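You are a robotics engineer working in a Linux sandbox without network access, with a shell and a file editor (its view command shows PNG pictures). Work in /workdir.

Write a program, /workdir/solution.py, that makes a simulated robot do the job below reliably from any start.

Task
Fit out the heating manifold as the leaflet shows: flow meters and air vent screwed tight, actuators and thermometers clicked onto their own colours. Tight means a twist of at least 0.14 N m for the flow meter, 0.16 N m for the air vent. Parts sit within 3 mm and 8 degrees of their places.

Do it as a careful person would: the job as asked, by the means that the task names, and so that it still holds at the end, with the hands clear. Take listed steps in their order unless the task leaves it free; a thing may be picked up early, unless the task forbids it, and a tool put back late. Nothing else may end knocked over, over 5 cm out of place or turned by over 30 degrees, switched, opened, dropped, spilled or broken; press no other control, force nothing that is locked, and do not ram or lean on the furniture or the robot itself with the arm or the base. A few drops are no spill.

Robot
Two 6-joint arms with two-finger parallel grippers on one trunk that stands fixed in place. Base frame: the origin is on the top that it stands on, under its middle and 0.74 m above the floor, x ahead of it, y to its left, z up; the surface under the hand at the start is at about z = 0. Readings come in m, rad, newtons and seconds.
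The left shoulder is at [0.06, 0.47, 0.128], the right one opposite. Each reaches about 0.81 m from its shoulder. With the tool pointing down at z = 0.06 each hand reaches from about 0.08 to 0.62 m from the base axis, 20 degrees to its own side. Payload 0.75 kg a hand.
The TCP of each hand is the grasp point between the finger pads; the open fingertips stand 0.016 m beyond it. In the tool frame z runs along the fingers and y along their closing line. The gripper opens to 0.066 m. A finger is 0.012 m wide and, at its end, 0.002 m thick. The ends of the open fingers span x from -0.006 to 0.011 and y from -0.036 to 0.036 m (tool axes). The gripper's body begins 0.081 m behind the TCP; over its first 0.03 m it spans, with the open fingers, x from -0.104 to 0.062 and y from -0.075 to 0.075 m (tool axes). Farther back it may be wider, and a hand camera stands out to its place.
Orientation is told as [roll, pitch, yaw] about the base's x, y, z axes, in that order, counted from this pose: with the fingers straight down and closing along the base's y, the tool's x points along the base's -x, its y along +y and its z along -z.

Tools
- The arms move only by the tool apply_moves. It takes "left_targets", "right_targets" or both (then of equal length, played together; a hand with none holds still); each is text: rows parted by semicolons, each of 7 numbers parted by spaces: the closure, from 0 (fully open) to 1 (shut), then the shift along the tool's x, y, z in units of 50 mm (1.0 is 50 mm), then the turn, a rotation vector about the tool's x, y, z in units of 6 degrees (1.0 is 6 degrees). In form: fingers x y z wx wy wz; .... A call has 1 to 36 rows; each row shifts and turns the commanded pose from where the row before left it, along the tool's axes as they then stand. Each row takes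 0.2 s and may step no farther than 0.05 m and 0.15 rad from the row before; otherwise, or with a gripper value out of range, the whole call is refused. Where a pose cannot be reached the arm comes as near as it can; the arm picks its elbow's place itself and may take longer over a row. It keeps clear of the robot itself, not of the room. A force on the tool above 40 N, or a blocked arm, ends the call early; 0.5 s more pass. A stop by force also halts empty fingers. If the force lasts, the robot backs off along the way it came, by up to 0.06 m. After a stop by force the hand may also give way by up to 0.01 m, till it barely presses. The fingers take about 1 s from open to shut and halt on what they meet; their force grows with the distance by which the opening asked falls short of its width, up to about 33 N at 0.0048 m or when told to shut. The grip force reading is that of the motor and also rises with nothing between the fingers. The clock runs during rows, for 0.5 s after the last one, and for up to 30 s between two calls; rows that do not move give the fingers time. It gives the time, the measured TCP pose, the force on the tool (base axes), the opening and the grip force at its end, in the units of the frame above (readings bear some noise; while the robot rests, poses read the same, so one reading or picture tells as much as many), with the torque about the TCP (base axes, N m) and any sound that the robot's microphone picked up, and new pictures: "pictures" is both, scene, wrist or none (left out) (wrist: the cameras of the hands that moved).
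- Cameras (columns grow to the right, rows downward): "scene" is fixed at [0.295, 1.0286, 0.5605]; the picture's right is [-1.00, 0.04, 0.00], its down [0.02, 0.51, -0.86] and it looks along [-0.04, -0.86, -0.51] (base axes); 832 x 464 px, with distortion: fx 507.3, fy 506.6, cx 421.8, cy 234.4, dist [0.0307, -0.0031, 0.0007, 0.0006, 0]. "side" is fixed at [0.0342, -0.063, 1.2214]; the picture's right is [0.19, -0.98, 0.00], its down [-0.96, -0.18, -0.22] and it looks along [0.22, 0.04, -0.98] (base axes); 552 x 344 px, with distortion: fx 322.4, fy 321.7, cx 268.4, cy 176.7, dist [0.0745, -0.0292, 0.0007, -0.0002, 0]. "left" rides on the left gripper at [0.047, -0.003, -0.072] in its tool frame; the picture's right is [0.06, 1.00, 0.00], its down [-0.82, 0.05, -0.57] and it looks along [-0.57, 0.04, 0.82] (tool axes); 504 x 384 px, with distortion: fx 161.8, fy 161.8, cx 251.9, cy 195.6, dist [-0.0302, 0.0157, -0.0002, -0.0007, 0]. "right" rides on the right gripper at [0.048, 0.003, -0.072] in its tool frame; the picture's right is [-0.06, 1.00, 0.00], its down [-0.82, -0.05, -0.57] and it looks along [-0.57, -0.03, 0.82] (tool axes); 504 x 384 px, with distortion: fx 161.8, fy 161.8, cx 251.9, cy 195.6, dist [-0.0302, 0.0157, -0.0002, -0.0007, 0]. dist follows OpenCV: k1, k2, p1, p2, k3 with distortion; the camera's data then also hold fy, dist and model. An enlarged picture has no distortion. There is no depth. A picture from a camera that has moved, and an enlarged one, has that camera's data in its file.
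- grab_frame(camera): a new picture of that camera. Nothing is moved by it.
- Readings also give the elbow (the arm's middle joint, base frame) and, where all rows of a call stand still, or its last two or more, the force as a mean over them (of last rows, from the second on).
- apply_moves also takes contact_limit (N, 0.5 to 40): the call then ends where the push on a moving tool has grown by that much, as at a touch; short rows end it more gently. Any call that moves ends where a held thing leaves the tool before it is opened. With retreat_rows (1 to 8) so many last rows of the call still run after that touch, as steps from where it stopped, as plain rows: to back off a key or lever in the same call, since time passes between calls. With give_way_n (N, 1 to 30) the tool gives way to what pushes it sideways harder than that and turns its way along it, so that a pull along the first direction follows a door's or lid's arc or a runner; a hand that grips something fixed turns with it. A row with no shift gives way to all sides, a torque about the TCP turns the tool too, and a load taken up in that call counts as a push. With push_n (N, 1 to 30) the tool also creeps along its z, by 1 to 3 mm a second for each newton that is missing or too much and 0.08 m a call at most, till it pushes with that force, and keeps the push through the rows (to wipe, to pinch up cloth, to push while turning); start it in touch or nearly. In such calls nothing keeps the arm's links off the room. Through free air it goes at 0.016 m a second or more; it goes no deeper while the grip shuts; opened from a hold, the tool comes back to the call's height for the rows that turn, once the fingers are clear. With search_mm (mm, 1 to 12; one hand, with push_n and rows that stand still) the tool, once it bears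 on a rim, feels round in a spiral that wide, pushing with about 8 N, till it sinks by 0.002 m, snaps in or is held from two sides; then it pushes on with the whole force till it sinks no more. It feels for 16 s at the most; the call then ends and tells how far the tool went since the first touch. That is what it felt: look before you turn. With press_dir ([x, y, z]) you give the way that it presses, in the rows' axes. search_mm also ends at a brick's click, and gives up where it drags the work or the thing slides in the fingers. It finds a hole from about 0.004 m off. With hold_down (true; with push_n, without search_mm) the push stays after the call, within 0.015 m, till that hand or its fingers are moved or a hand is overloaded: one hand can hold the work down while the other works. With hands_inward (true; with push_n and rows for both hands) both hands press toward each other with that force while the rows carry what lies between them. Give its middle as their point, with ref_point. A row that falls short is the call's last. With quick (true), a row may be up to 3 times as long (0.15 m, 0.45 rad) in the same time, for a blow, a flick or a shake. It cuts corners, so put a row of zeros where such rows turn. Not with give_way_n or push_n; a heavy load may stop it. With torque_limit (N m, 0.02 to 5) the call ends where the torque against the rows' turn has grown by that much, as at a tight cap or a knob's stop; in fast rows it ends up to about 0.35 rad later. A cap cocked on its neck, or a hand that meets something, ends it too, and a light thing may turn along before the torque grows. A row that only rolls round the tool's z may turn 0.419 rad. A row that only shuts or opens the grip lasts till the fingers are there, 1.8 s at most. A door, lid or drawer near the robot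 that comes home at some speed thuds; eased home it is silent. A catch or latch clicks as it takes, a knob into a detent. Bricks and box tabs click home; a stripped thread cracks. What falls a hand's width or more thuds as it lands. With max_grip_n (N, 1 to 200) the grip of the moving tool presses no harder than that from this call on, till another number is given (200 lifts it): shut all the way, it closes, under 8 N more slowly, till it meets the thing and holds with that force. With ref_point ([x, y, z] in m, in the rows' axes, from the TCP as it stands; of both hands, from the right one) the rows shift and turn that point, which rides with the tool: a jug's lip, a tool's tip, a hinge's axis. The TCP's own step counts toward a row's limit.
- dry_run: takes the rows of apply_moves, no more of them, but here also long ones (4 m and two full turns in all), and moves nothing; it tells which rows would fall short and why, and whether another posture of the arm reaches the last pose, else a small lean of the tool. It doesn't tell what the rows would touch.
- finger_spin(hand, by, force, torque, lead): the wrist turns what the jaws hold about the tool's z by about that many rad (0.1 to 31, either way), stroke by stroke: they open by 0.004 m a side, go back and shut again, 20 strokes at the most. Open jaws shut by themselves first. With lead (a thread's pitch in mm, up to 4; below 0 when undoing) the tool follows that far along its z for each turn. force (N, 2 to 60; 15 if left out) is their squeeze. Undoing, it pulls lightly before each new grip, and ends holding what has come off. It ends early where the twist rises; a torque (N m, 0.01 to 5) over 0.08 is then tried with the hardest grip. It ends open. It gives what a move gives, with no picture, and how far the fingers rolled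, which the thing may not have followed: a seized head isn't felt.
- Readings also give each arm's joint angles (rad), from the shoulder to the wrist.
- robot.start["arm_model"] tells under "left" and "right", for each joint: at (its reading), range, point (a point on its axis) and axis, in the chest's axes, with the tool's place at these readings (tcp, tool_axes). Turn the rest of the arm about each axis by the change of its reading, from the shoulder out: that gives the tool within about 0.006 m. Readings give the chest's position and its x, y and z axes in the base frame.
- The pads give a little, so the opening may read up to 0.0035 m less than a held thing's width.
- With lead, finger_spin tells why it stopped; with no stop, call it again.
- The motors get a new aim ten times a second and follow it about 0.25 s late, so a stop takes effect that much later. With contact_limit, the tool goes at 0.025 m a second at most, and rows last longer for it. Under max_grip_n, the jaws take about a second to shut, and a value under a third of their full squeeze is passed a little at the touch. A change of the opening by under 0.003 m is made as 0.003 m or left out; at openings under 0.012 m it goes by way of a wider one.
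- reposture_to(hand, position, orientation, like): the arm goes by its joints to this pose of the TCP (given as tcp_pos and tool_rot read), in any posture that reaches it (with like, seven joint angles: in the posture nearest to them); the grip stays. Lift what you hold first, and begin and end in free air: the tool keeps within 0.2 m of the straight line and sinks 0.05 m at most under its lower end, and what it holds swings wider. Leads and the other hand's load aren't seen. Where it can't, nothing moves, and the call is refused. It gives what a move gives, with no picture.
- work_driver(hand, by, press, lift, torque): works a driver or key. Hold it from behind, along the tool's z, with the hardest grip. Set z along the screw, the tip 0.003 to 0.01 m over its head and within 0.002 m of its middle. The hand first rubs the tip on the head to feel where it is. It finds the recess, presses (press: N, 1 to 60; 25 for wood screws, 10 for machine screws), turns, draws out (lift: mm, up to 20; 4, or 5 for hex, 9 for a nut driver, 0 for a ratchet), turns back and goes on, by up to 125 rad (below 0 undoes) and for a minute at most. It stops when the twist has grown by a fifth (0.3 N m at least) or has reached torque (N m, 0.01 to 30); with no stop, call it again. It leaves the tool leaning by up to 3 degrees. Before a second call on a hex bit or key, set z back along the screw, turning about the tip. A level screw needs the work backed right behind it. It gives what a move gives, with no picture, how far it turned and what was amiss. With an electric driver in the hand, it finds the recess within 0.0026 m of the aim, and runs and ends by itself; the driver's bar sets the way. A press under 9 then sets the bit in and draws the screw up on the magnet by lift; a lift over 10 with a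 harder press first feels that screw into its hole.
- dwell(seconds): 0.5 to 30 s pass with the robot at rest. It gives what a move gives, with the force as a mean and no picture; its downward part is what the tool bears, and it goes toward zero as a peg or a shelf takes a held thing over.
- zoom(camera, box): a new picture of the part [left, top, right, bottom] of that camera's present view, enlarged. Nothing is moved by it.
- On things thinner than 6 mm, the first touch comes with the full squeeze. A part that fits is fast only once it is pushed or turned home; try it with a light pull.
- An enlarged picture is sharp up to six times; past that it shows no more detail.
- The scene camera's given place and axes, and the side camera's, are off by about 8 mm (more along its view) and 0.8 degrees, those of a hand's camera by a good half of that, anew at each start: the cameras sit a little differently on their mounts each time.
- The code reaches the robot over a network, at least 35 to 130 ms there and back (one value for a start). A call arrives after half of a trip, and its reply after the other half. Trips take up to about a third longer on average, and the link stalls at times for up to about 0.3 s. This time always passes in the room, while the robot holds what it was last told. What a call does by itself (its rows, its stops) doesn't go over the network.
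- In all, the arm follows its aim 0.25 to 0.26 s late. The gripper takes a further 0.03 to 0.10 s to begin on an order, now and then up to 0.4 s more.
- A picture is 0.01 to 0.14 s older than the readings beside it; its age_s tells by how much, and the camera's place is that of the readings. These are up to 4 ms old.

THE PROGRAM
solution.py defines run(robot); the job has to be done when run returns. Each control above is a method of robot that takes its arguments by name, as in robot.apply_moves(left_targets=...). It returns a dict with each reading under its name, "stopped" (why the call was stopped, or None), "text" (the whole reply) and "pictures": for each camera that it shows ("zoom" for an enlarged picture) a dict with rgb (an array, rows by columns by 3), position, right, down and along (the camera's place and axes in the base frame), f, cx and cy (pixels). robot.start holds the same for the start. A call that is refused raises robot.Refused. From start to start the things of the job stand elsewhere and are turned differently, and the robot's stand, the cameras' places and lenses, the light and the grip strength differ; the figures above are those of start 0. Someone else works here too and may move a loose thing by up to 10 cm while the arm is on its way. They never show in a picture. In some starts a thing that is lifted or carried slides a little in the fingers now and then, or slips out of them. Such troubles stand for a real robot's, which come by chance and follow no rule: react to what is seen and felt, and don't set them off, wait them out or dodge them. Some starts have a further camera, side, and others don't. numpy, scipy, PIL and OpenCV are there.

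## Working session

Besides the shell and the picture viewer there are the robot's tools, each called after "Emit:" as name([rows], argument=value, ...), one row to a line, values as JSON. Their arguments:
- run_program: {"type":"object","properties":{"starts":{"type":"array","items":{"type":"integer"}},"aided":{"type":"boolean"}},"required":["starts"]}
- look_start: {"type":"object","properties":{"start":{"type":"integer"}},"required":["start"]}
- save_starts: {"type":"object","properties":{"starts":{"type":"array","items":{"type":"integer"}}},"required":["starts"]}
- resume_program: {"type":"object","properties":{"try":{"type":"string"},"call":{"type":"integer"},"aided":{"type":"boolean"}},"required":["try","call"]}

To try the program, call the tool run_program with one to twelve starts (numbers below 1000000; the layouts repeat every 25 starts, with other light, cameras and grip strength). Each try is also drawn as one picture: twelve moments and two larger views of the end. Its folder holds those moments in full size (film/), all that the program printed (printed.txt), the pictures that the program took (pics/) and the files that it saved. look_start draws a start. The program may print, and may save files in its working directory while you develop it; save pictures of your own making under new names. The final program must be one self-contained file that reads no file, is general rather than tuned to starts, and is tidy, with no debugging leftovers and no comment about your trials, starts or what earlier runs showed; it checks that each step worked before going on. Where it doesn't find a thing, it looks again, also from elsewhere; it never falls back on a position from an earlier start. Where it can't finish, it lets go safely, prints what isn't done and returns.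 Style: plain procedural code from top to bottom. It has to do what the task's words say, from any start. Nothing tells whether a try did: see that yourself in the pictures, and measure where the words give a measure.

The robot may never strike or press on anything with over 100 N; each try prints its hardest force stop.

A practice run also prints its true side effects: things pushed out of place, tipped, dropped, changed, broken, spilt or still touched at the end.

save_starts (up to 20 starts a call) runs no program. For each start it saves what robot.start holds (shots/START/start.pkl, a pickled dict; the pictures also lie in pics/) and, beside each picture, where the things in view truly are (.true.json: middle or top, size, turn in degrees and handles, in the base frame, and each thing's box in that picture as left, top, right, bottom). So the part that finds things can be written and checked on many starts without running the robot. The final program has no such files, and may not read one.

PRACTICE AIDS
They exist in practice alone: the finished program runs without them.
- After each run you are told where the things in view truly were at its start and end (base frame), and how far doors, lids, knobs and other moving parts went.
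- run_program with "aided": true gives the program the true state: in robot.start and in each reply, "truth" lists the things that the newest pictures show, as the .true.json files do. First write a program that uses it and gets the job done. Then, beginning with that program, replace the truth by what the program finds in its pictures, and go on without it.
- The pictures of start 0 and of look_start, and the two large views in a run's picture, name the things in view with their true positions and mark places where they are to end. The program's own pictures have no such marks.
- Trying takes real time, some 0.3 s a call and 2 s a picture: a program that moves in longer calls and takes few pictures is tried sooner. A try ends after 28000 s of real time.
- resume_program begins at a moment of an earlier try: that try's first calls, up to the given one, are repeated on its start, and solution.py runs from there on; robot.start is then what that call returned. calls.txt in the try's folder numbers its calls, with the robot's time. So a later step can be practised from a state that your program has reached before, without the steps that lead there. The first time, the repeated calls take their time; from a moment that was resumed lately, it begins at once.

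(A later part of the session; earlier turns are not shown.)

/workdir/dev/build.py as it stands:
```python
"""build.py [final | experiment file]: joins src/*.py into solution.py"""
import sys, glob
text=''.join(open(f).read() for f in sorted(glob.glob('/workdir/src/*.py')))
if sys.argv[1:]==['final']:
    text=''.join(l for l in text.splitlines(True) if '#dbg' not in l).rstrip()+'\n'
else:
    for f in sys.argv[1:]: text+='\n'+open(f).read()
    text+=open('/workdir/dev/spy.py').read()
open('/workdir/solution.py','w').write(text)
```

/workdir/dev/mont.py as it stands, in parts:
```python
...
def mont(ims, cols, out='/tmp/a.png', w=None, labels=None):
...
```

Emit:
run_program(starts=[50,51,52,53,54,55,56,57,58,59,60,61])

```text
start 50: the program ran to its end; ended at 1425 s after 751 calls; force stops 0; side effects: none; picture: runs/041_start50/film.png
truly, at the start (base frame, m): locking collar middle [0.122, 0.311, 0.007], turned -149.0 degrees; locking collar middle [0.475, 0.118, 0.007], turned -172.0 degrees; locking collar middle [0.494, 0.55, 0.007], turned -152.0 degrees; locking collar middle [0.22, 0.45, 0.007], turned 14.0 degrees; valve insert middle [0.135, -0.265, 0.016], turned 3.0 degrees; valve insert middle [0.497, -0.056, 0.016], turned -119.0 degrees; valve insert middle [0.194, -0.067, 0.016], turned -173.0 degrees; valve insert middle [0.432, -0.18, 0.016], turned -145.0 degrees; yellow actuator middle [0.113, -0.005, 0.02], turned 128.0 degrees; blue actuator middle [0.478, -0.117, 0.02], turned 9.0 degrees; green actuator middle [0.358, -0.339, 0.02], turned 65.0 degrees; orange actuator middle [0.567, -0.249, 0.02], turned -172.0 degrees; flow meter middle [0.589, 0.471, 0.011], turned 133.0 degrees; flow meter middle [0.517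, 0.45, 0.011], turned -41.0 degrees; flow meter middle [0.453, 0.344, 0.011], turned -109.0 degrees; flow meter middle [0.453, 0.397, 0.011], turned 38.0 degrees
truly, at the end (base frame, m): locking collar middle [0.38, 0.075, 0.113], turned 178.0 degrees; locking collar middle [0.379, 0.186, 0.113], turned 165.0 degrees; locking collar middle [0.379, 0.131, 0.113], turned 120.0 degrees; locking collar middle [0.38, 0.02, 0.113], turned 152.0 degrees; valve insert middle [0.27, 0.131, 0.097], turned -73.0 degrees; valve insert middle [0.27, 0.019, 0.096], turned -108.0 degrees; valve insert middle [0.269, 0.185, 0.097], turned -147.0 degrees; valve insert middle [0.27, 0.075, 0.095], turned -115.0 degrees; yellow actuator middle [0.27, 0.075, 0.108], turned -127.0 degrees; blue actuator middle [0.269, 0.185, 0.108], turned 90.0 degrees; green actuator middle [0.269, 0.13, 0.108], turned -104.0 degrees; orange actuator middle [0.27, 0.02, 0.108], turned -92.0 degrees; flow meter middle [0.379, 0.186, 0.114], turned 25.0 degrees; flow meter middle [0.38, 0.076, 0.114], turned -121.0 degrees; flow meter middle [0.379, 0.131, 0.114], turned -120.0 degrees; flow meter middle [0.38, 0.021, 0.114], turned -144.0 degrees
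The manifold is fitted out.

start 51: the program ran to its end; ended at 1625 s after 864 calls; force stops 0; side effects: none; picture: runs/041_start51/film.png
truly, at the start (base frame, m): locking collar middle [0.113, -0.011, 0.007], turned -47.0 degrees; locking collar middle [0.248, 0.38, 0.007], turned -59.0 degrees; locking collar middle [0.561, 0.086, 0.007], turned 111.0 degrees; locking collar middle [0.441, 0.152, 0.007], turned -56.0 degrees; valve insert middle [0.422, -0.602, 0.016], turned 123.0 degrees; valve insert middle [0.217, -0.495, 0.016], turned -175.0 degrees; valve insert middle [0.286, -0.297, 0.016], turned -100.0 degrees; valve insert middle [0.453, -0.252, 0.016], turned -148.0 degrees; yellow actuator middle [0.396, -0.401, 0.02], turned 170.0 degrees; blue actuator middle [0.167, -0.266, 0.02], turned 19.0 degrees; green actuator middle [0.257, -0.648, 0.02], turned -115.0 degrees; orange actuator middle [0.492, -0.417, 0.02], turned 144.0 degrees; flow meter middle [0.485, 0.336, 0.011], turned 106.0 degrees; flow meter middle [0.175, 0.16, 0.011], turned -128.0 degrees; flow meter middle [0.147, 0.256, 0.011], turned -151.0 degrees; flow meter middle [0.477, 0.052, 0.011], turned -36.0 degrees
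truly, at the end (base frame, m): locking collar middle [0.38, -0.017, 0.113], turned 31.0 degrees; locking collar middle [0.377, -0.181, 0.113], turned -34.0 degrees; locking collar middle [0.378, -0.072, 0.113], turned 55.0 degrees; locking collar middle [0.378, -0.126, 0.113], turned -13.0 degrees; valve insert middle [0.269, -0.016, 0.095], turned -150.0 degrees; valve insert middle [0.268, -0.18, 0.095], turned 18.0 degrees; valve insert middle [0.268, -0.125, 0.095], turned -146.0 degrees; valve insert middle [0.268, -0.071, 0.096], turned 154.0 degrees; yellow actuator middle [0.268, -0.125, 0.108], turned -105.0 degrees; blue actuator middle [0.269, -0.015, 0.108], turned 174.0 degrees; green actuator middle [0.269, -0.07, 0.108], turned -85.0 degrees; orange actuator middle [0.267, -0.18, 0.108], turned -90.0 degrees; flow meter middle [0.378, -0.127, 0.114], turned 154.0 degrees; flow meter middle [0.379, -0.072, 0.114], turned 174.0 degrees; flow meter middle [0.379, -0.017, 0.114], turned 51.0 degrees; flow meter middle [0.377, -0.182, 0.114], turned -59.0 degrees
The manifold is fitted out.

start 52: the program ran to its end; ended at 1470 s after 809 calls; force stops 0; side effects: none; picture: runs/041_start52/film.png
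truly, at the start (base frame, m): locking collar middle [0.468, 0.12, 0.007], turned 55.0 degrees; locking collar middle [0.479, 0.218, 0.007], turned -104.0 degrees; locking collar middle [0.603, 0.359, 0.007], turned 32.0 degrees; locking collar middle [0.5, 0.327, 0.007], turned 23.0 degrees; valve insert middle [0.225, -0.276, 0.016], turned 170.0 degrees; valve insert middle [0.37, -0.424, 0.016], turned 83.0 degrees; valve insert middle [0.202, -0.113, 0.016], turned -29.0 degrees; valve insert middle [0.376, -0.249, 0.016], turned -144.0 degrees; yellow actuator middle [0.415, -0.331, 0.02], turned 61.0 degrees; blue actuator middle [0.397, -0.578, 0.02], turned -17.0 degrees; green actuator middle [0.233, -0.549, 0.02], turned 142.0 degrees; orange actuator middle [0.481, -0.013, 0.02], turned -119.0 degrees; flow meter middle [0.19, 0.035, 0.011], turned -11.0 degrees; flow meter middle [0.383, 0.162, 0.011], turned 50.0 degrees; flow meter middle [0.098, 0.185, 0.011], turned 158.0 degrees; flow meter middle [0.336, 0.457, 0.011], turned -10.0 degrees
truly, at the end (base frame, m): locking collar middle [0.379, -0.02, 0.113], turned 56.0 degrees; locking collar middle [0.379, -0.076, 0.113], turned -116.0 degrees; locking collar middle [0.379, 0.034, 0.113], turned -12.0 degrees; locking collar middle [0.379, -0.131, 0.113], turned 76.0 degrees; valve insert middle [0.269, -0.075, 0.096], turned 180.0 degrees; valve insert middle [0.269, -0.02, 0.096], turned 144.0 degrees; valve insert middle [0.269, 0.035, 0.095], turned 49.0 degrees; valve insert middle [0.269, -0.13, 0.095], turned -169.0 degrees; yellow actuator middle [0.269, -0.075, 0.108], turned -99.0 degrees; blue actuator middle [0.269, 0.035, 0.108], turned 149.0 degrees; green actuator middle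 [0.269, -0.02, 0.108], turned 93.0 degrees; orange actuator middle [0.269, -0.13, 0.108], turned -76.0 degrees; flow meter middle [0.379, -0.076, 0.114], turned 118.0 degrees; flow meter middle [0.379, -0.131, 0.114], turned -158.0 degrees; flow meter middle [0.379, 0.034, 0.114], turned 26.0 degrees; flow meter middle [0.379, -0.021, 0.114], turned -176.0 degrees
The manifold is fitted out.

start 53: the program ran to its end; ended at 1574 s after 800 calls; force stops 0; side effects: none; picture: runs/041_start53/film.png
truly, at the start (base frame, m): locking collar middle [0.397, 0.201, 0.007], turned -55.0 degrees; locking collar middle [0.481, 0.036, 0.007], turned -73.0 degrees; locking collar middle [0.396, -0.106, 0.007], turned -178.0 degrees; locking collar middle [0.411, 0.016, 0.007], turned -96.0 degrees; valve insert middle [0.412, -0.383, 0.016], turned 90.0 degrees; valve insert middle [0.38, -0.609, 0.016], turned 136.0 degrees; valve insert middle [0.498, -0.577, 0.016], turned -125.0 degrees; valve insert middle [0.369, -0.4, 0.016], turned -118.0 degrees; yellow actuator middle [0.316, -0.49, 0.02], turned -32.0 degrees; blue actuator middle [0.237, -0.696, 0.02], turned -93.0 degrees; green actuator middle [0.406, -0.323, 0.02], turned -82.0 degrees; orange actuator middle [0.123, -0.32, 0.02], turned -5.0 degrees; flow meter middle [0.147, 0.281, 0.011], turned -5.0 degrees; flow meter middle [0.222, 0.357, 0.011], turned 141.0 degrees; flow meter middle [0.373, 0.358, 0.011], turned 39.0 degrees; flow meter middle [0.045, -0.091, 0.011], turned -62.0 degrees
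truly, at the end (base frame, m): locking collar middle [0.33, -0.231, 0.113], turned -48.0 degrees; locking collar middle [0.331, -0.176, 0.113], turned -17.0 degrees; locking collar middle [0.329, -0.066, 0.113], turned 116.0 degrees; locking collar middle [0.33, -0.121, 0.113], turned -139.0 degrees; valve insert middle [0.22, -0.175, 0.095], turned 77.0 degrees; valve insert middle [0.22, -0.065, 0.095], turned -121.0 degrees; valve insert middle [0.22, -0.12, 0.095], turned -47.0 degrees; valve insert middle [0.221, -0.231, 0.096], turned -61.0 degrees; yellow actuator middle [0.22, -0.175, 0.108], turned -87.0 degrees; blue actuator middle [0.22, -0.065, 0.108], turned -89.0 degrees; green actuator middle [0.22, -0.12, 0.108], turned -92.0 degrees; orange actuator middle [0.22, -0.23, 0.108], turned -80.0 degrees; flow meter middle [0.33, -0.175, 0.114], turned -32.0 degrees; flow meter middle [0.33, -0.23, 0.114], turned -38.0 degrees; flow meter middle [0.33, -0.065, 0.114], turned 161.0 degrees; flow meter middle [0.33, -0.12, 0.114], turned -47.0 degrees
The manifold is fitted out.

start 54: the program ran to its end; ended at 1486 s after 772 calls; force stops 0; side effects: none; picture: runs/041_start54/film.png
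truly, at the start (base frame, m): locking collar middle [0.529, 0.295, 0.007], turned 127.0 degrees; locking collar middle [0.201, 0.273, 0.007], turned 148.0 degrees; locking collar middle [0.468, 0.09, 0.007], turned -70.0 degrees; locking collar middle [0.26, 0.442, 0.007], turned 0.0 degrees; valve insert middle [0.239, -0.362, 0.016], turned -115.0 degrees; valve insert middle [0.463, -0.118, 0.016], turned -110.0 degrees; valve insert middle [0.062, -0.297, 0.016], turned -131.0 degrees; valve insert middle [0.494, -0.3, 0.016], turned 172.0 degrees; yellow actuator middle [0.382, -0.392, 0.02], turned -6.0 degrees; blue actuator middle [0.416, -0.245, 0.02], turned 21.0 degrees; green actuator middle [0.468, -0.055, 0.02], turned -30.0 degrees; orange actuator middle [0.153, -0.052, 0.02], turned -164.0 degrees; flow meter middle [0.43, 0.369, 0.011], turned -30.0 degrees; flow meter middle [0.267, 0.339, 0.011], turned 14.0 degrees; flow meter middle [0.149, 0.197, 0.011], turned 119.0 degrees; flow meter middle [0.424, 0.522, 0.011], turned 105.0 degrees
truly, at the end (base frame, m): locking collar middle [0.379, 0.083, 0.113], turned 142.0 degrees; locking collar middle [0.378, -0.025, 0.113], turned 87.0 degrees; locking collar middle [0.378, -0.082, 0.113], turned -51.0 degrees; locking collar middle [0.379, 0.029, 0.113], turned -136.0 degrees; valve insert middle [0.27, 0.086, 0.096], turned -43.0 degrees; valve insert middle [0.269, -0.025, 0.095], turned -79.0 degrees; valve insert middle [0.269, 0.03, 0.096], turned -38.0 degrees; valve insert middle [0.268, -0.081, 0.097], turned -149.0 degrees; yellow actuator middle [0.268, -0.025, 0.108], turned -92.0 degrees; blue actuator middle [0.269, 0.085, 0.108], turned 176.0 degrees; green actuator middle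 [0.269, 0.03, 0.108], turned 179.0 degrees; orange actuator middle [0.268, -0.08, 0.108], turned -94.0 degrees; flow meter middle [0.379, 0.029, 0.114], turned -153.0 degrees; flow meter middle [0.378, -0.081, 0.114], turned -116.0 degrees; flow meter middle [0.379, 0.084, 0.114], turned 81.0 degrees; flow meter middle [0.378, -0.026, 0.114], turned -112.0 degrees
The manifold is fitted out.

start 55: the program ran to its end; ended at 1545 s after 830 calls; force stops 0; side effects: none; picture: runs/041_start55/film.png
truly, at the start (base frame, m): locking collar middle [0.507, 0.343, 0.007], turned -106.0 degrees; locking collar middle [0.365, 0.3, 0.007], turned 45.0 degrees; locking collar middle [0.439, 0.353, 0.007], turned -34.0 degrees; locking collar middle [0.409, 0.172, 0.007], turned -94.0 degrees; valve insert middle [0.326, -0.393, 0.016], turned -171.0 degrees; valve insert middle [0.067, -0.202, 0.016], turned 124.0 degrees; valve insert middle [0.239, -0.231, 0.016], turned 106.0 degrees; valve insert middle [0.482, -0.29, 0.016], turned -5.0 degrees; yellow actuator middle [0.026, -0.307, 0.02], turned 81.0 degrees; blue actuator middle [0.33, -0.323, 0.02], turned -11.0 degrees; green actuator middle [0.198, -0.556, 0.02], turned -80.0 degrees; orange actuator middle [0.342, -0.234, 0.02], turned 96.0 degrees; flow meter middle [0.286, 0.498, 0.011], turned -170.0 degrees; flow meter middle [0.034, 0.218, 0.011], turned 160.0 degrees; flow meter middle [0.315, 0.304, 0.011], turned -25.0 degrees; flow meter middle [0.376, 0.524, 0.011], turned -23.0 degrees
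truly, at the end (base frame, m): locking collar middle [0.279, 0.029, 0.113], turned 138.0 degrees; locking collar middle [0.278, -0.026, 0.113], turned 12.0 degrees; locking collar middle [0.279, 0.084, 0.113], turned -82.0 degrees; locking collar middle [0.277, -0.081, 0.113], turned -107.0 degrees; valve insert middle [0.17, 0.084, 0.095], turned -118.0 degrees; valve insert middle [0.169, 0.031, 0.095], turned 110.0 degrees; valve insert middle [0.167, -0.08, 0.095], turned -22.0 degrees; valve insert middle [0.168, -0.025, 0.095], turned 53.0 degrees; yellow actuator middle [0.168, -0.025, 0.108], turned -77.0 degrees; blue actuator middle [0.17, 0.085, 0.108], turned -122.0 degrees; green actuator middle [0.169, 0.03, 0.108], turned -76.0 degrees; orange actuator middle [0.167, -0.08, 0.108], turned -90.0 degrees; flow meter middle [0.279, 0.029, 0.114], turned 24.0 degrees; flow meter middle [0.278, -0.026, 0.114], turned -97.0 degrees; flow meter middle [0.277, -0.081, 0.114], turned 169.0 degrees; flow meter middle [0.28, 0.084, 0.114], turned -136.0 degrees
The manifold is fitted out.

start 56: the program ran to its end; ended at 1540 s after 840 calls; force stops 0; side effects: none; picture: runs/041_start56/film.png
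truly, at the start (base frame, m): locking collar middle [0.58, 0.292, 0.007], turned -27.0 degrees; locking collar middle [0.144, 0.094, 0.007], turned 155.0 degrees; locking collar middle [0.437, -0.101, 0.007], turned 55.0 degrees; locking collar middle [0.385, 0.309, 0.007], turned -166.0 degrees; valve insert middle [0.182, -0.423, 0.016], turned -73.0 degrees; valve insert middle [0.145, -0.213, 0.016], turned -12.0 degrees; valve insert middle [0.414, -0.433, 0.016], turned -152.0 degrees; valve insert middle [0.079, -0.166, 0.016], turned -34.0 degrees; yellow actuator middle [0.102, -0.327, 0.02], turned 111.0 degrees; blue actuator middle [0.44, -0.517, 0.02], turned -57.0 degrees; green actuator middle [0.392, -0.368, 0.02], turned 102.0 degrees; orange actuator middle [0.132, -0.622, 0.02], turned 68.0 degrees; flow meter middle [0.532, 0.186, 0.011], turned 12.0 degrees; flow meter middle [0.106, 0.268, 0.011], turned 135.0 degrees; flow meter middle [0.432, 0.176, 0.011], turned 67.0 degrees; flow meter middle [0.279, 0.412, 0.011], turned 109.0 degrees
truly, at the end (base frame, m): locking collar middle [0.329, -0.015, 0.113], turned -81.0 degrees; locking collar middle [0.329, -0.126, 0.113], turned -163.0 degrees; locking collar middle [0.329, -0.07, 0.113], turned 61.0 degrees; locking collar middle [0.33, -0.18, 0.113], turned -93.0 degrees; valve insert middle [0.22, -0.18, 0.095], turned 168.0 degrees; valve insert middle [0.22, -0.015, 0.096], turned 43.0 degrees; valve insert middle [0.219, -0.126, 0.097], turned -50.0 degrees; valve insert middle [0.22, -0.07, 0.095], turned -51.0 degrees; yellow actuator middle [0.219, -0.125, 0.108], turned -90.0 degrees; blue actuator middle [0.219, -0.015, 0.108], turned -134.0 degrees; green actuator middle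 [0.219, -0.07, 0.108], turned -89.0 degrees; orange actuator middle [0.22, -0.18, 0.108], turned 161.0 degrees; flow meter middle [0.329, -0.07, 0.114], turned 177.0 degrees; flow meter middle [0.33, -0.18, 0.114], turned -119.0 degrees; flow meter middle [0.329, -0.015, 0.114], turned 63.0 degrees; flow meter middle [0.329, -0.125, 0.114], turned -5.0 degrees
The manifold is fitted out.

start 57: the program ran to its end; ended at 1576 s after 858 calls; force stops 0; side effects: none; picture: runs/041_start57/film.png
truly, at the start (base frame, m): locking collar middle [0.45, 0.544, 0.007], turned -145.0 degrees; locking collar middle [0.598, 0.39, 0.007], turned -136.0 degrees; locking collar middle [0.182, 0.368, 0.007], turned -38.0 degrees; locking collar middle [0.5, 0.278, 0.007], turned 130.0 degrees; valve insert middle [0.284, -0.487, 0.016], turned 12.0 degrees; valve insert middle [0.458, -0.111, 0.016], turned -75.0 degrees; valve insert middle [0.462, -0.033, 0.016], turned 118.0 degrees; valve insert middle [0.448, -0.288, 0.016], turned 178.0 degrees; yellow actuator middle [0.516, -0.387, 0.02], turned -64.0 degrees; blue actuator middle [0.378, -0.257, 0.02], turned 71.0 degrees; green actuator middle [0.514, -0.272, 0.02], turned -158.0 degrees; orange actuator middle [0.086, -0.257, 0.02], turned -83.0 degrees; flow meter middle [0.432, 0.373, 0.011], turned 76.0 degrees; flow meter middle [0.082, 0.086, 0.011], turned -54.0 degrees; flow meter middle [0.47, 0.219, 0.011], turned 48.0 degrees; flow meter middle [0.147, 0.188, 0.011], turned 143.0 degrees
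truly, at the end (base frame, m): locking collar middle [0.378, -0.025, 0.113], turned 51.0 degrees; locking collar middle [0.379, 0.029, 0.113], turned 142.0 degrees; locking collar middle [0.378, -0.08, 0.113], turned 167.0 degrees; locking collar middle [0.379, 0.084, 0.113], turned 93.0 degrees; valve insert middle [0.269, -0.08, 0.095], turned -61.0 degrees; valve insert middle [0.269, 0.03, 0.095], turned -145.0 degrees; valve insert middle [0.269, -0.024, 0.095], turned -5.0 degrees; valve insert middle [0.27, 0.085, 0.097], turned -132.0 degrees; yellow actuator middle [0.268, -0.025, 0.108], turned -91.0 degrees; blue actuator middle [0.269, 0.085, 0.108], turned 165.0 degrees; green actuator middle [0.269, 0.03, 0.108], turned -150.0 degrees; orange actuator middle [0.268, -0.08, 0.108], turned -77.0 degrees; flow meter middle [0.379, 0.029, 0.114], turned -145.0 degrees; flow meter middle [0.379, 0.084, 0.114], turned -45.0 degrees; flow meter middle [0.378, -0.081, 0.114], turned 174.0 degrees; flow meter middle [0.378, -0.026, 0.114], turned -175.0 degrees
The manifold is fitted out.

start 58: the program ran to its end; ended at 1492 s after 789 calls; force stops 0; side effects: none; picture: runs/041_start58/film.png
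truly, at the start (base frame, m): locking collar middle [0.52, 0.132, 0.007], turned -25.0 degrees; locking collar middle [0.446, 0.14, 0.007], turned 23.0 degrees; locking collar middle [0.459, 0.05, 0.007], turned 166.0 degrees; locking collar middle [0.204, 0.271, 0.007], turned -111.0 degrees; valve insert middle [0.472, -0.285, 0.016], turned 87.0 degrees; valve insert middle [0.222, -0.335, 0.016], turned 154.0 degrees; valve insert middle [0.199, -0.416, 0.016], turned -42.0 degrees; valve insert middle [0.118, -0.584, 0.016], turned -126.0 degrees; yellow actuator middle [0.394, -0.546, 0.02], turned 61.0 degrees; blue actuator middle [0.359, -0.378, 0.02], turned -179.0 degrees; green actuator middle [0.174, -0.152, 0.02], turned 5.0 degrees; orange actuator middle [0.436, -0.438, 0.02], turned 30.0 degrees; flow meter middle [0.3, 0.404, 0.011], turned 48.0 degrees; flow meter middle [0.19, 0.105, 0.011], turned 14.0 degrees; flow meter middle [0.526, 0.268, 0.011], turned -107.0 degrees; flow meter middle [0.439, 0.323, 0.011], turned 35.0 degrees
truly, at the end (base frame, m): locking collar middle [0.379, -0.016, 0.113], turned -50.0 degrees; locking collar middle [0.378, -0.126, 0.113], turned 69.0 degrees; locking collar middle [0.379, -0.073, 0.113], turned -174.0 degrees; locking collar middle [0.378, -0.182, 0.113], turned 120.0 degrees; valve insert middle [0.268, -0.07, 0.095], turned 127.0 degrees; valve insert middle [0.27, -0.016, 0.095], turned 174.0 degrees; valve insert middle [0.268, -0.126, 0.097], turned 100.0 degrees; valve insert middle [0.268, -0.181, 0.095], turned 91.0 degrees; yellow actuator middle [0.268, -0.126, 0.108], turned -88.0 degrees; blue actuator middle [0.27, -0.016, 0.108], turned 163.0 degrees; green actuator middle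 [0.269, -0.071, 0.108], turned 84.0 degrees; orange actuator middle [0.267, -0.181, 0.108], turned -90.0 degrees; flow meter middle [0.379, -0.072, 0.114], turned 133.0 degrees; flow meter middle [0.377, -0.182, 0.114], turned -151.0 degrees; flow meter middle [0.38, -0.017, 0.114], turned 41.0 degrees; flow meter middle [0.378, -0.127, 0.114], turned 173.0 degrees
The manifold is fitted out.

start 59: the program ran to its end; ended at 1562 s after 871 calls; force stops 0; side effects: none; picture: runs/041_start59/film.png
truly, at the start (base frame, m): locking collar middle [0.151, 0.134, 0.007], turned 35.0 degrees; locking collar middle [0.325, 0.519, 0.007], turned -78.0 degrees; locking collar middle [0.54, 0.203, 0.007], turned -162.0 degrees; locking collar middle [0.47, 0.169, 0.007], turned 106.0 degrees; valve insert middle [0.398, -0.205, 0.016], turned 164.0 degrees; valve insert middle [0.485, -0.045, 0.016], turned 47.0 degrees; valve insert middle [0.116, -0.18, 0.016], turned 156.0 degrees; valve insert middle [0.19, -0.527, 0.016], turned 131.0 degrees; yellow actuator middle [0.32, -0.562, 0.02], turned 21.0 degrees; blue actuator middle [0.2, -0.438, 0.02], turned -61.0 degrees; green actuator middle [0.432, -0.297, 0.02], turned 167.0 degrees; orange actuator middle [0.062, -0.258, 0.02], turned -59.0 degrees; flow meter middle [0.231, 0.523, 0.011], turned -9.0 degrees; flow meter middle [0.15, 0.288, 0.011], turned 155.0 degrees; flow meter middle [0.448, 0.369, 0.011], turned 144.0 degrees; flow meter middle [0.469, 0.057, 0.011], turned 109.0 degrees
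truly, at the end (base frame, m): locking collar middle [0.379, -0.024, 0.113], turned 16.0 degrees; locking collar middle [0.38, -0.079, 0.113], turned -96.0 degrees; locking collar middle [0.379, 0.031, 0.113], turned -152.0 degrees; locking collar middle [0.378, 0.087, 0.113], turned 65.0 degrees; valve insert middle [0.269, -0.024, 0.095], turned 137.0 degrees; valve insert middle [0.268, 0.03, 0.097], turned 77.0 degrees; valve insert middle [0.269, 0.085, 0.095], turned 146.0 degrees; valve insert middle [0.269, -0.079, 0.095], turned -22.0 degrees; yellow actuator middle [0.269, -0.025, 0.108], turned -94.0 degrees; blue actuator middle [0.268, 0.085, 0.108], turned -150.0 degrees; green actuator middle [0.268, 0.03, 0.108], turned -73.0 degrees; orange actuator middle [0.269, -0.08, 0.108], turned -74.0 degrees; flow meter middle [0.378, 0.086, 0.114], turned 53.0 degrees; flow meter middle [0.379, -0.024, 0.114], turned -133.0 degrees; flow meter middle [0.378, 0.031, 0.114], turned -139.0 degrees; flow meter middle [0.379, -0.079, 0.114], turned -169.0 degrees
The manifold is fitted out.

start 60: the program ran to its end; ended at 1535 s after 819 calls; force stops 0; side effects: none; picture: runs/041_start60/film.png
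truly, at the start (base frame, m): locking collar middle [0.461, 0.436, 0.007], turned -121.0 degrees; locking collar middle [0.469, 0.368, 0.007], turned 77.0 degrees; locking collar middle [0.47, 0.529, 0.007], turned -7.0 degrees; locking collar middle [0.421, 0.318, 0.007], turned 11.0 degrees; valve insert middle [0.431, -0.218, 0.016], turned 78.0 degrees; valve insert middle [0.388, -0.254, 0.016], turned 14.0 degrees; valve insert middle [0.494, -0.227, 0.016], turned 65.0 degrees; valve insert middle [0.485, 0.026, 0.016], turned 50.0 degrees; yellow actuator middle [0.439, -0.397, 0.02], turned -52.0 degrees; blue actuator middle [0.484, -0.047, 0.02], turned -95.0 degrees; green actuator middle [0.175, -0.1, 0.02], turned -65.0 degrees; orange actuator middle [0.37, -0.172, 0.02], turned 15.0 degrees; flow meter middle [0.373, 0.609, 0.011], turned -66.0 degrees; flow meter middle [0.175, 0.34, 0.011], turned 84.0 degrees; flow meter middle [0.147, 0.614, 0.011], turned 139.0 degrees; flow meter middle [0.19, 0.111, 0.011], turned -52.0 degrees
truly, at the end (base frame, m): locking collar middle [0.379, 0.133, 0.113], turned 143.0 degrees; locking collar middle [0.379, 0.078, 0.113], turned 33.0 degrees; locking collar middle [0.379, 0.187, 0.113], turned -121.0 degrees; locking collar middle [0.38, 0.023, 0.113], turned 100.0 degrees; valve insert middle [0.27, 0.077, 0.095], turned 114.0 degrees; valve insert middle [0.27, 0.022, 0.095], turned -47.0 degrees; valve insert middle [0.269, 0.131, 0.095], turned 138.0 degrees; valve insert middle [0.268, 0.186, 0.095], turned 19.0 degrees; yellow actuator middle [0.269, 0.076, 0.108], turned -81.0 degrees; blue actuator middle [0.268, 0.186, 0.108], turned -107.0 degrees; green actuator middle [0.269, 0.131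, 0.108], turned -77.0 degrees; orange actuator middle [0.27, 0.021, 0.108], turned -89.0 degrees; flow meter middle [0.379, 0.078, 0.114], turned -142.0 degrees; flow meter middle [0.379, 0.133, 0.114], turned -142.0 degrees; flow meter middle [0.378, 0.188, 0.114], turned -125.0 degrees; flow meter middle [0.38, 0.023, 0.114], turned -145.0 degrees
The manifold is fitted out.

start 61: the program ran to its end; ended at 1593 s after 832 calls; force stops 0; side effects: none; picture: runs/041_start61/film.png
truly, at the start (base frame, m): locking collar middle [0.191, 0.564, 0.007], turned 103.0 degrees; locking collar middle [0.125, 0.204, 0.007], turned -167.0 degrees; locking collar middle [0.47, 0.376, 0.007], turned -61.0 degrees; locking collar middle [0.483, 0.137, 0.007], turned -62.0 degrees; valve insert middle [0.314, -0.436, 0.016], turned 178.0 degrees; valve insert middle [0.437, -0.257, 0.016], turned -12.0 degrees; valve insert middle [0.119, -0.237, 0.016], turned -84.0 degrees; valve insert middle [0.504, -0.326, 0.016], turned 57.0 degrees; yellow actuator middle [0.53, -0.208, 0.02], turned 162.0 degrees; blue actuator middle [0.21, -0.252, 0.02], turned 173.0 degrees; green actuator middle [0.394, -0.178, 0.02], turned 15.0 degrees; orange actuator middle [0.126, -0.137, 0.02], turned -17.0 degrees; flow meter middle [0.607, 0.408, 0.011], turned 17.0 degrees; flow meter middle [0.209, 0.463, 0.011], turned 144.0 degrees; flow meter middle [0.485, 0.447, 0.011], turned -166.0 degrees; flow meter middle [0.152, 0.061, 0.011], turned 31.0 degrees
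truly, at the end (base frame, m): locking collar middle [0.376, 0.02, 0.113], turned 91.0 degrees; locking collar middle [0.377, 0.185, 0.113], turned -143.0 degrees; locking collar middle [0.377, 0.129, 0.113], turned -107.0 degrees; locking collar middle [0.377, 0.075, 0.113], turned -85.0 degrees; valve insert middle [0.267, 0.075, 0.095], turned -124.0 degrees; valve insert middle [0.267, 0.13, 0.095], turned 5.0 degrees; valve insert middle [0.268, 0.185, 0.095], turned 164.0 degrees; valve insert middle [0.267, 0.02, 0.095], turned 103.0 degrees; yellow actuator middle [0.267, 0.075, 0.108], turned -89.0 degrees; blue actuator middle [0.268, 0.185, 0.108], turned -49.0 degrees; green actuator middle [0.267, 0.13, 0.108], turned -135.0 degrees; orange actuator middle [0.267, 0.02, 0.108], turned -92.0 degrees; flow meter middle [0.377, 0.129, 0.114], turned -176.0 degrees; flow meter middle [0.377, 0.019, 0.114], turned -124.0 degrees; flow meter middle [0.378, 0.184, 0.114], turned 54.0 degrees; flow meter middle [0.377, 0.074, 0.114], turned -83.0 degrees
The manifold is fitted out.
```

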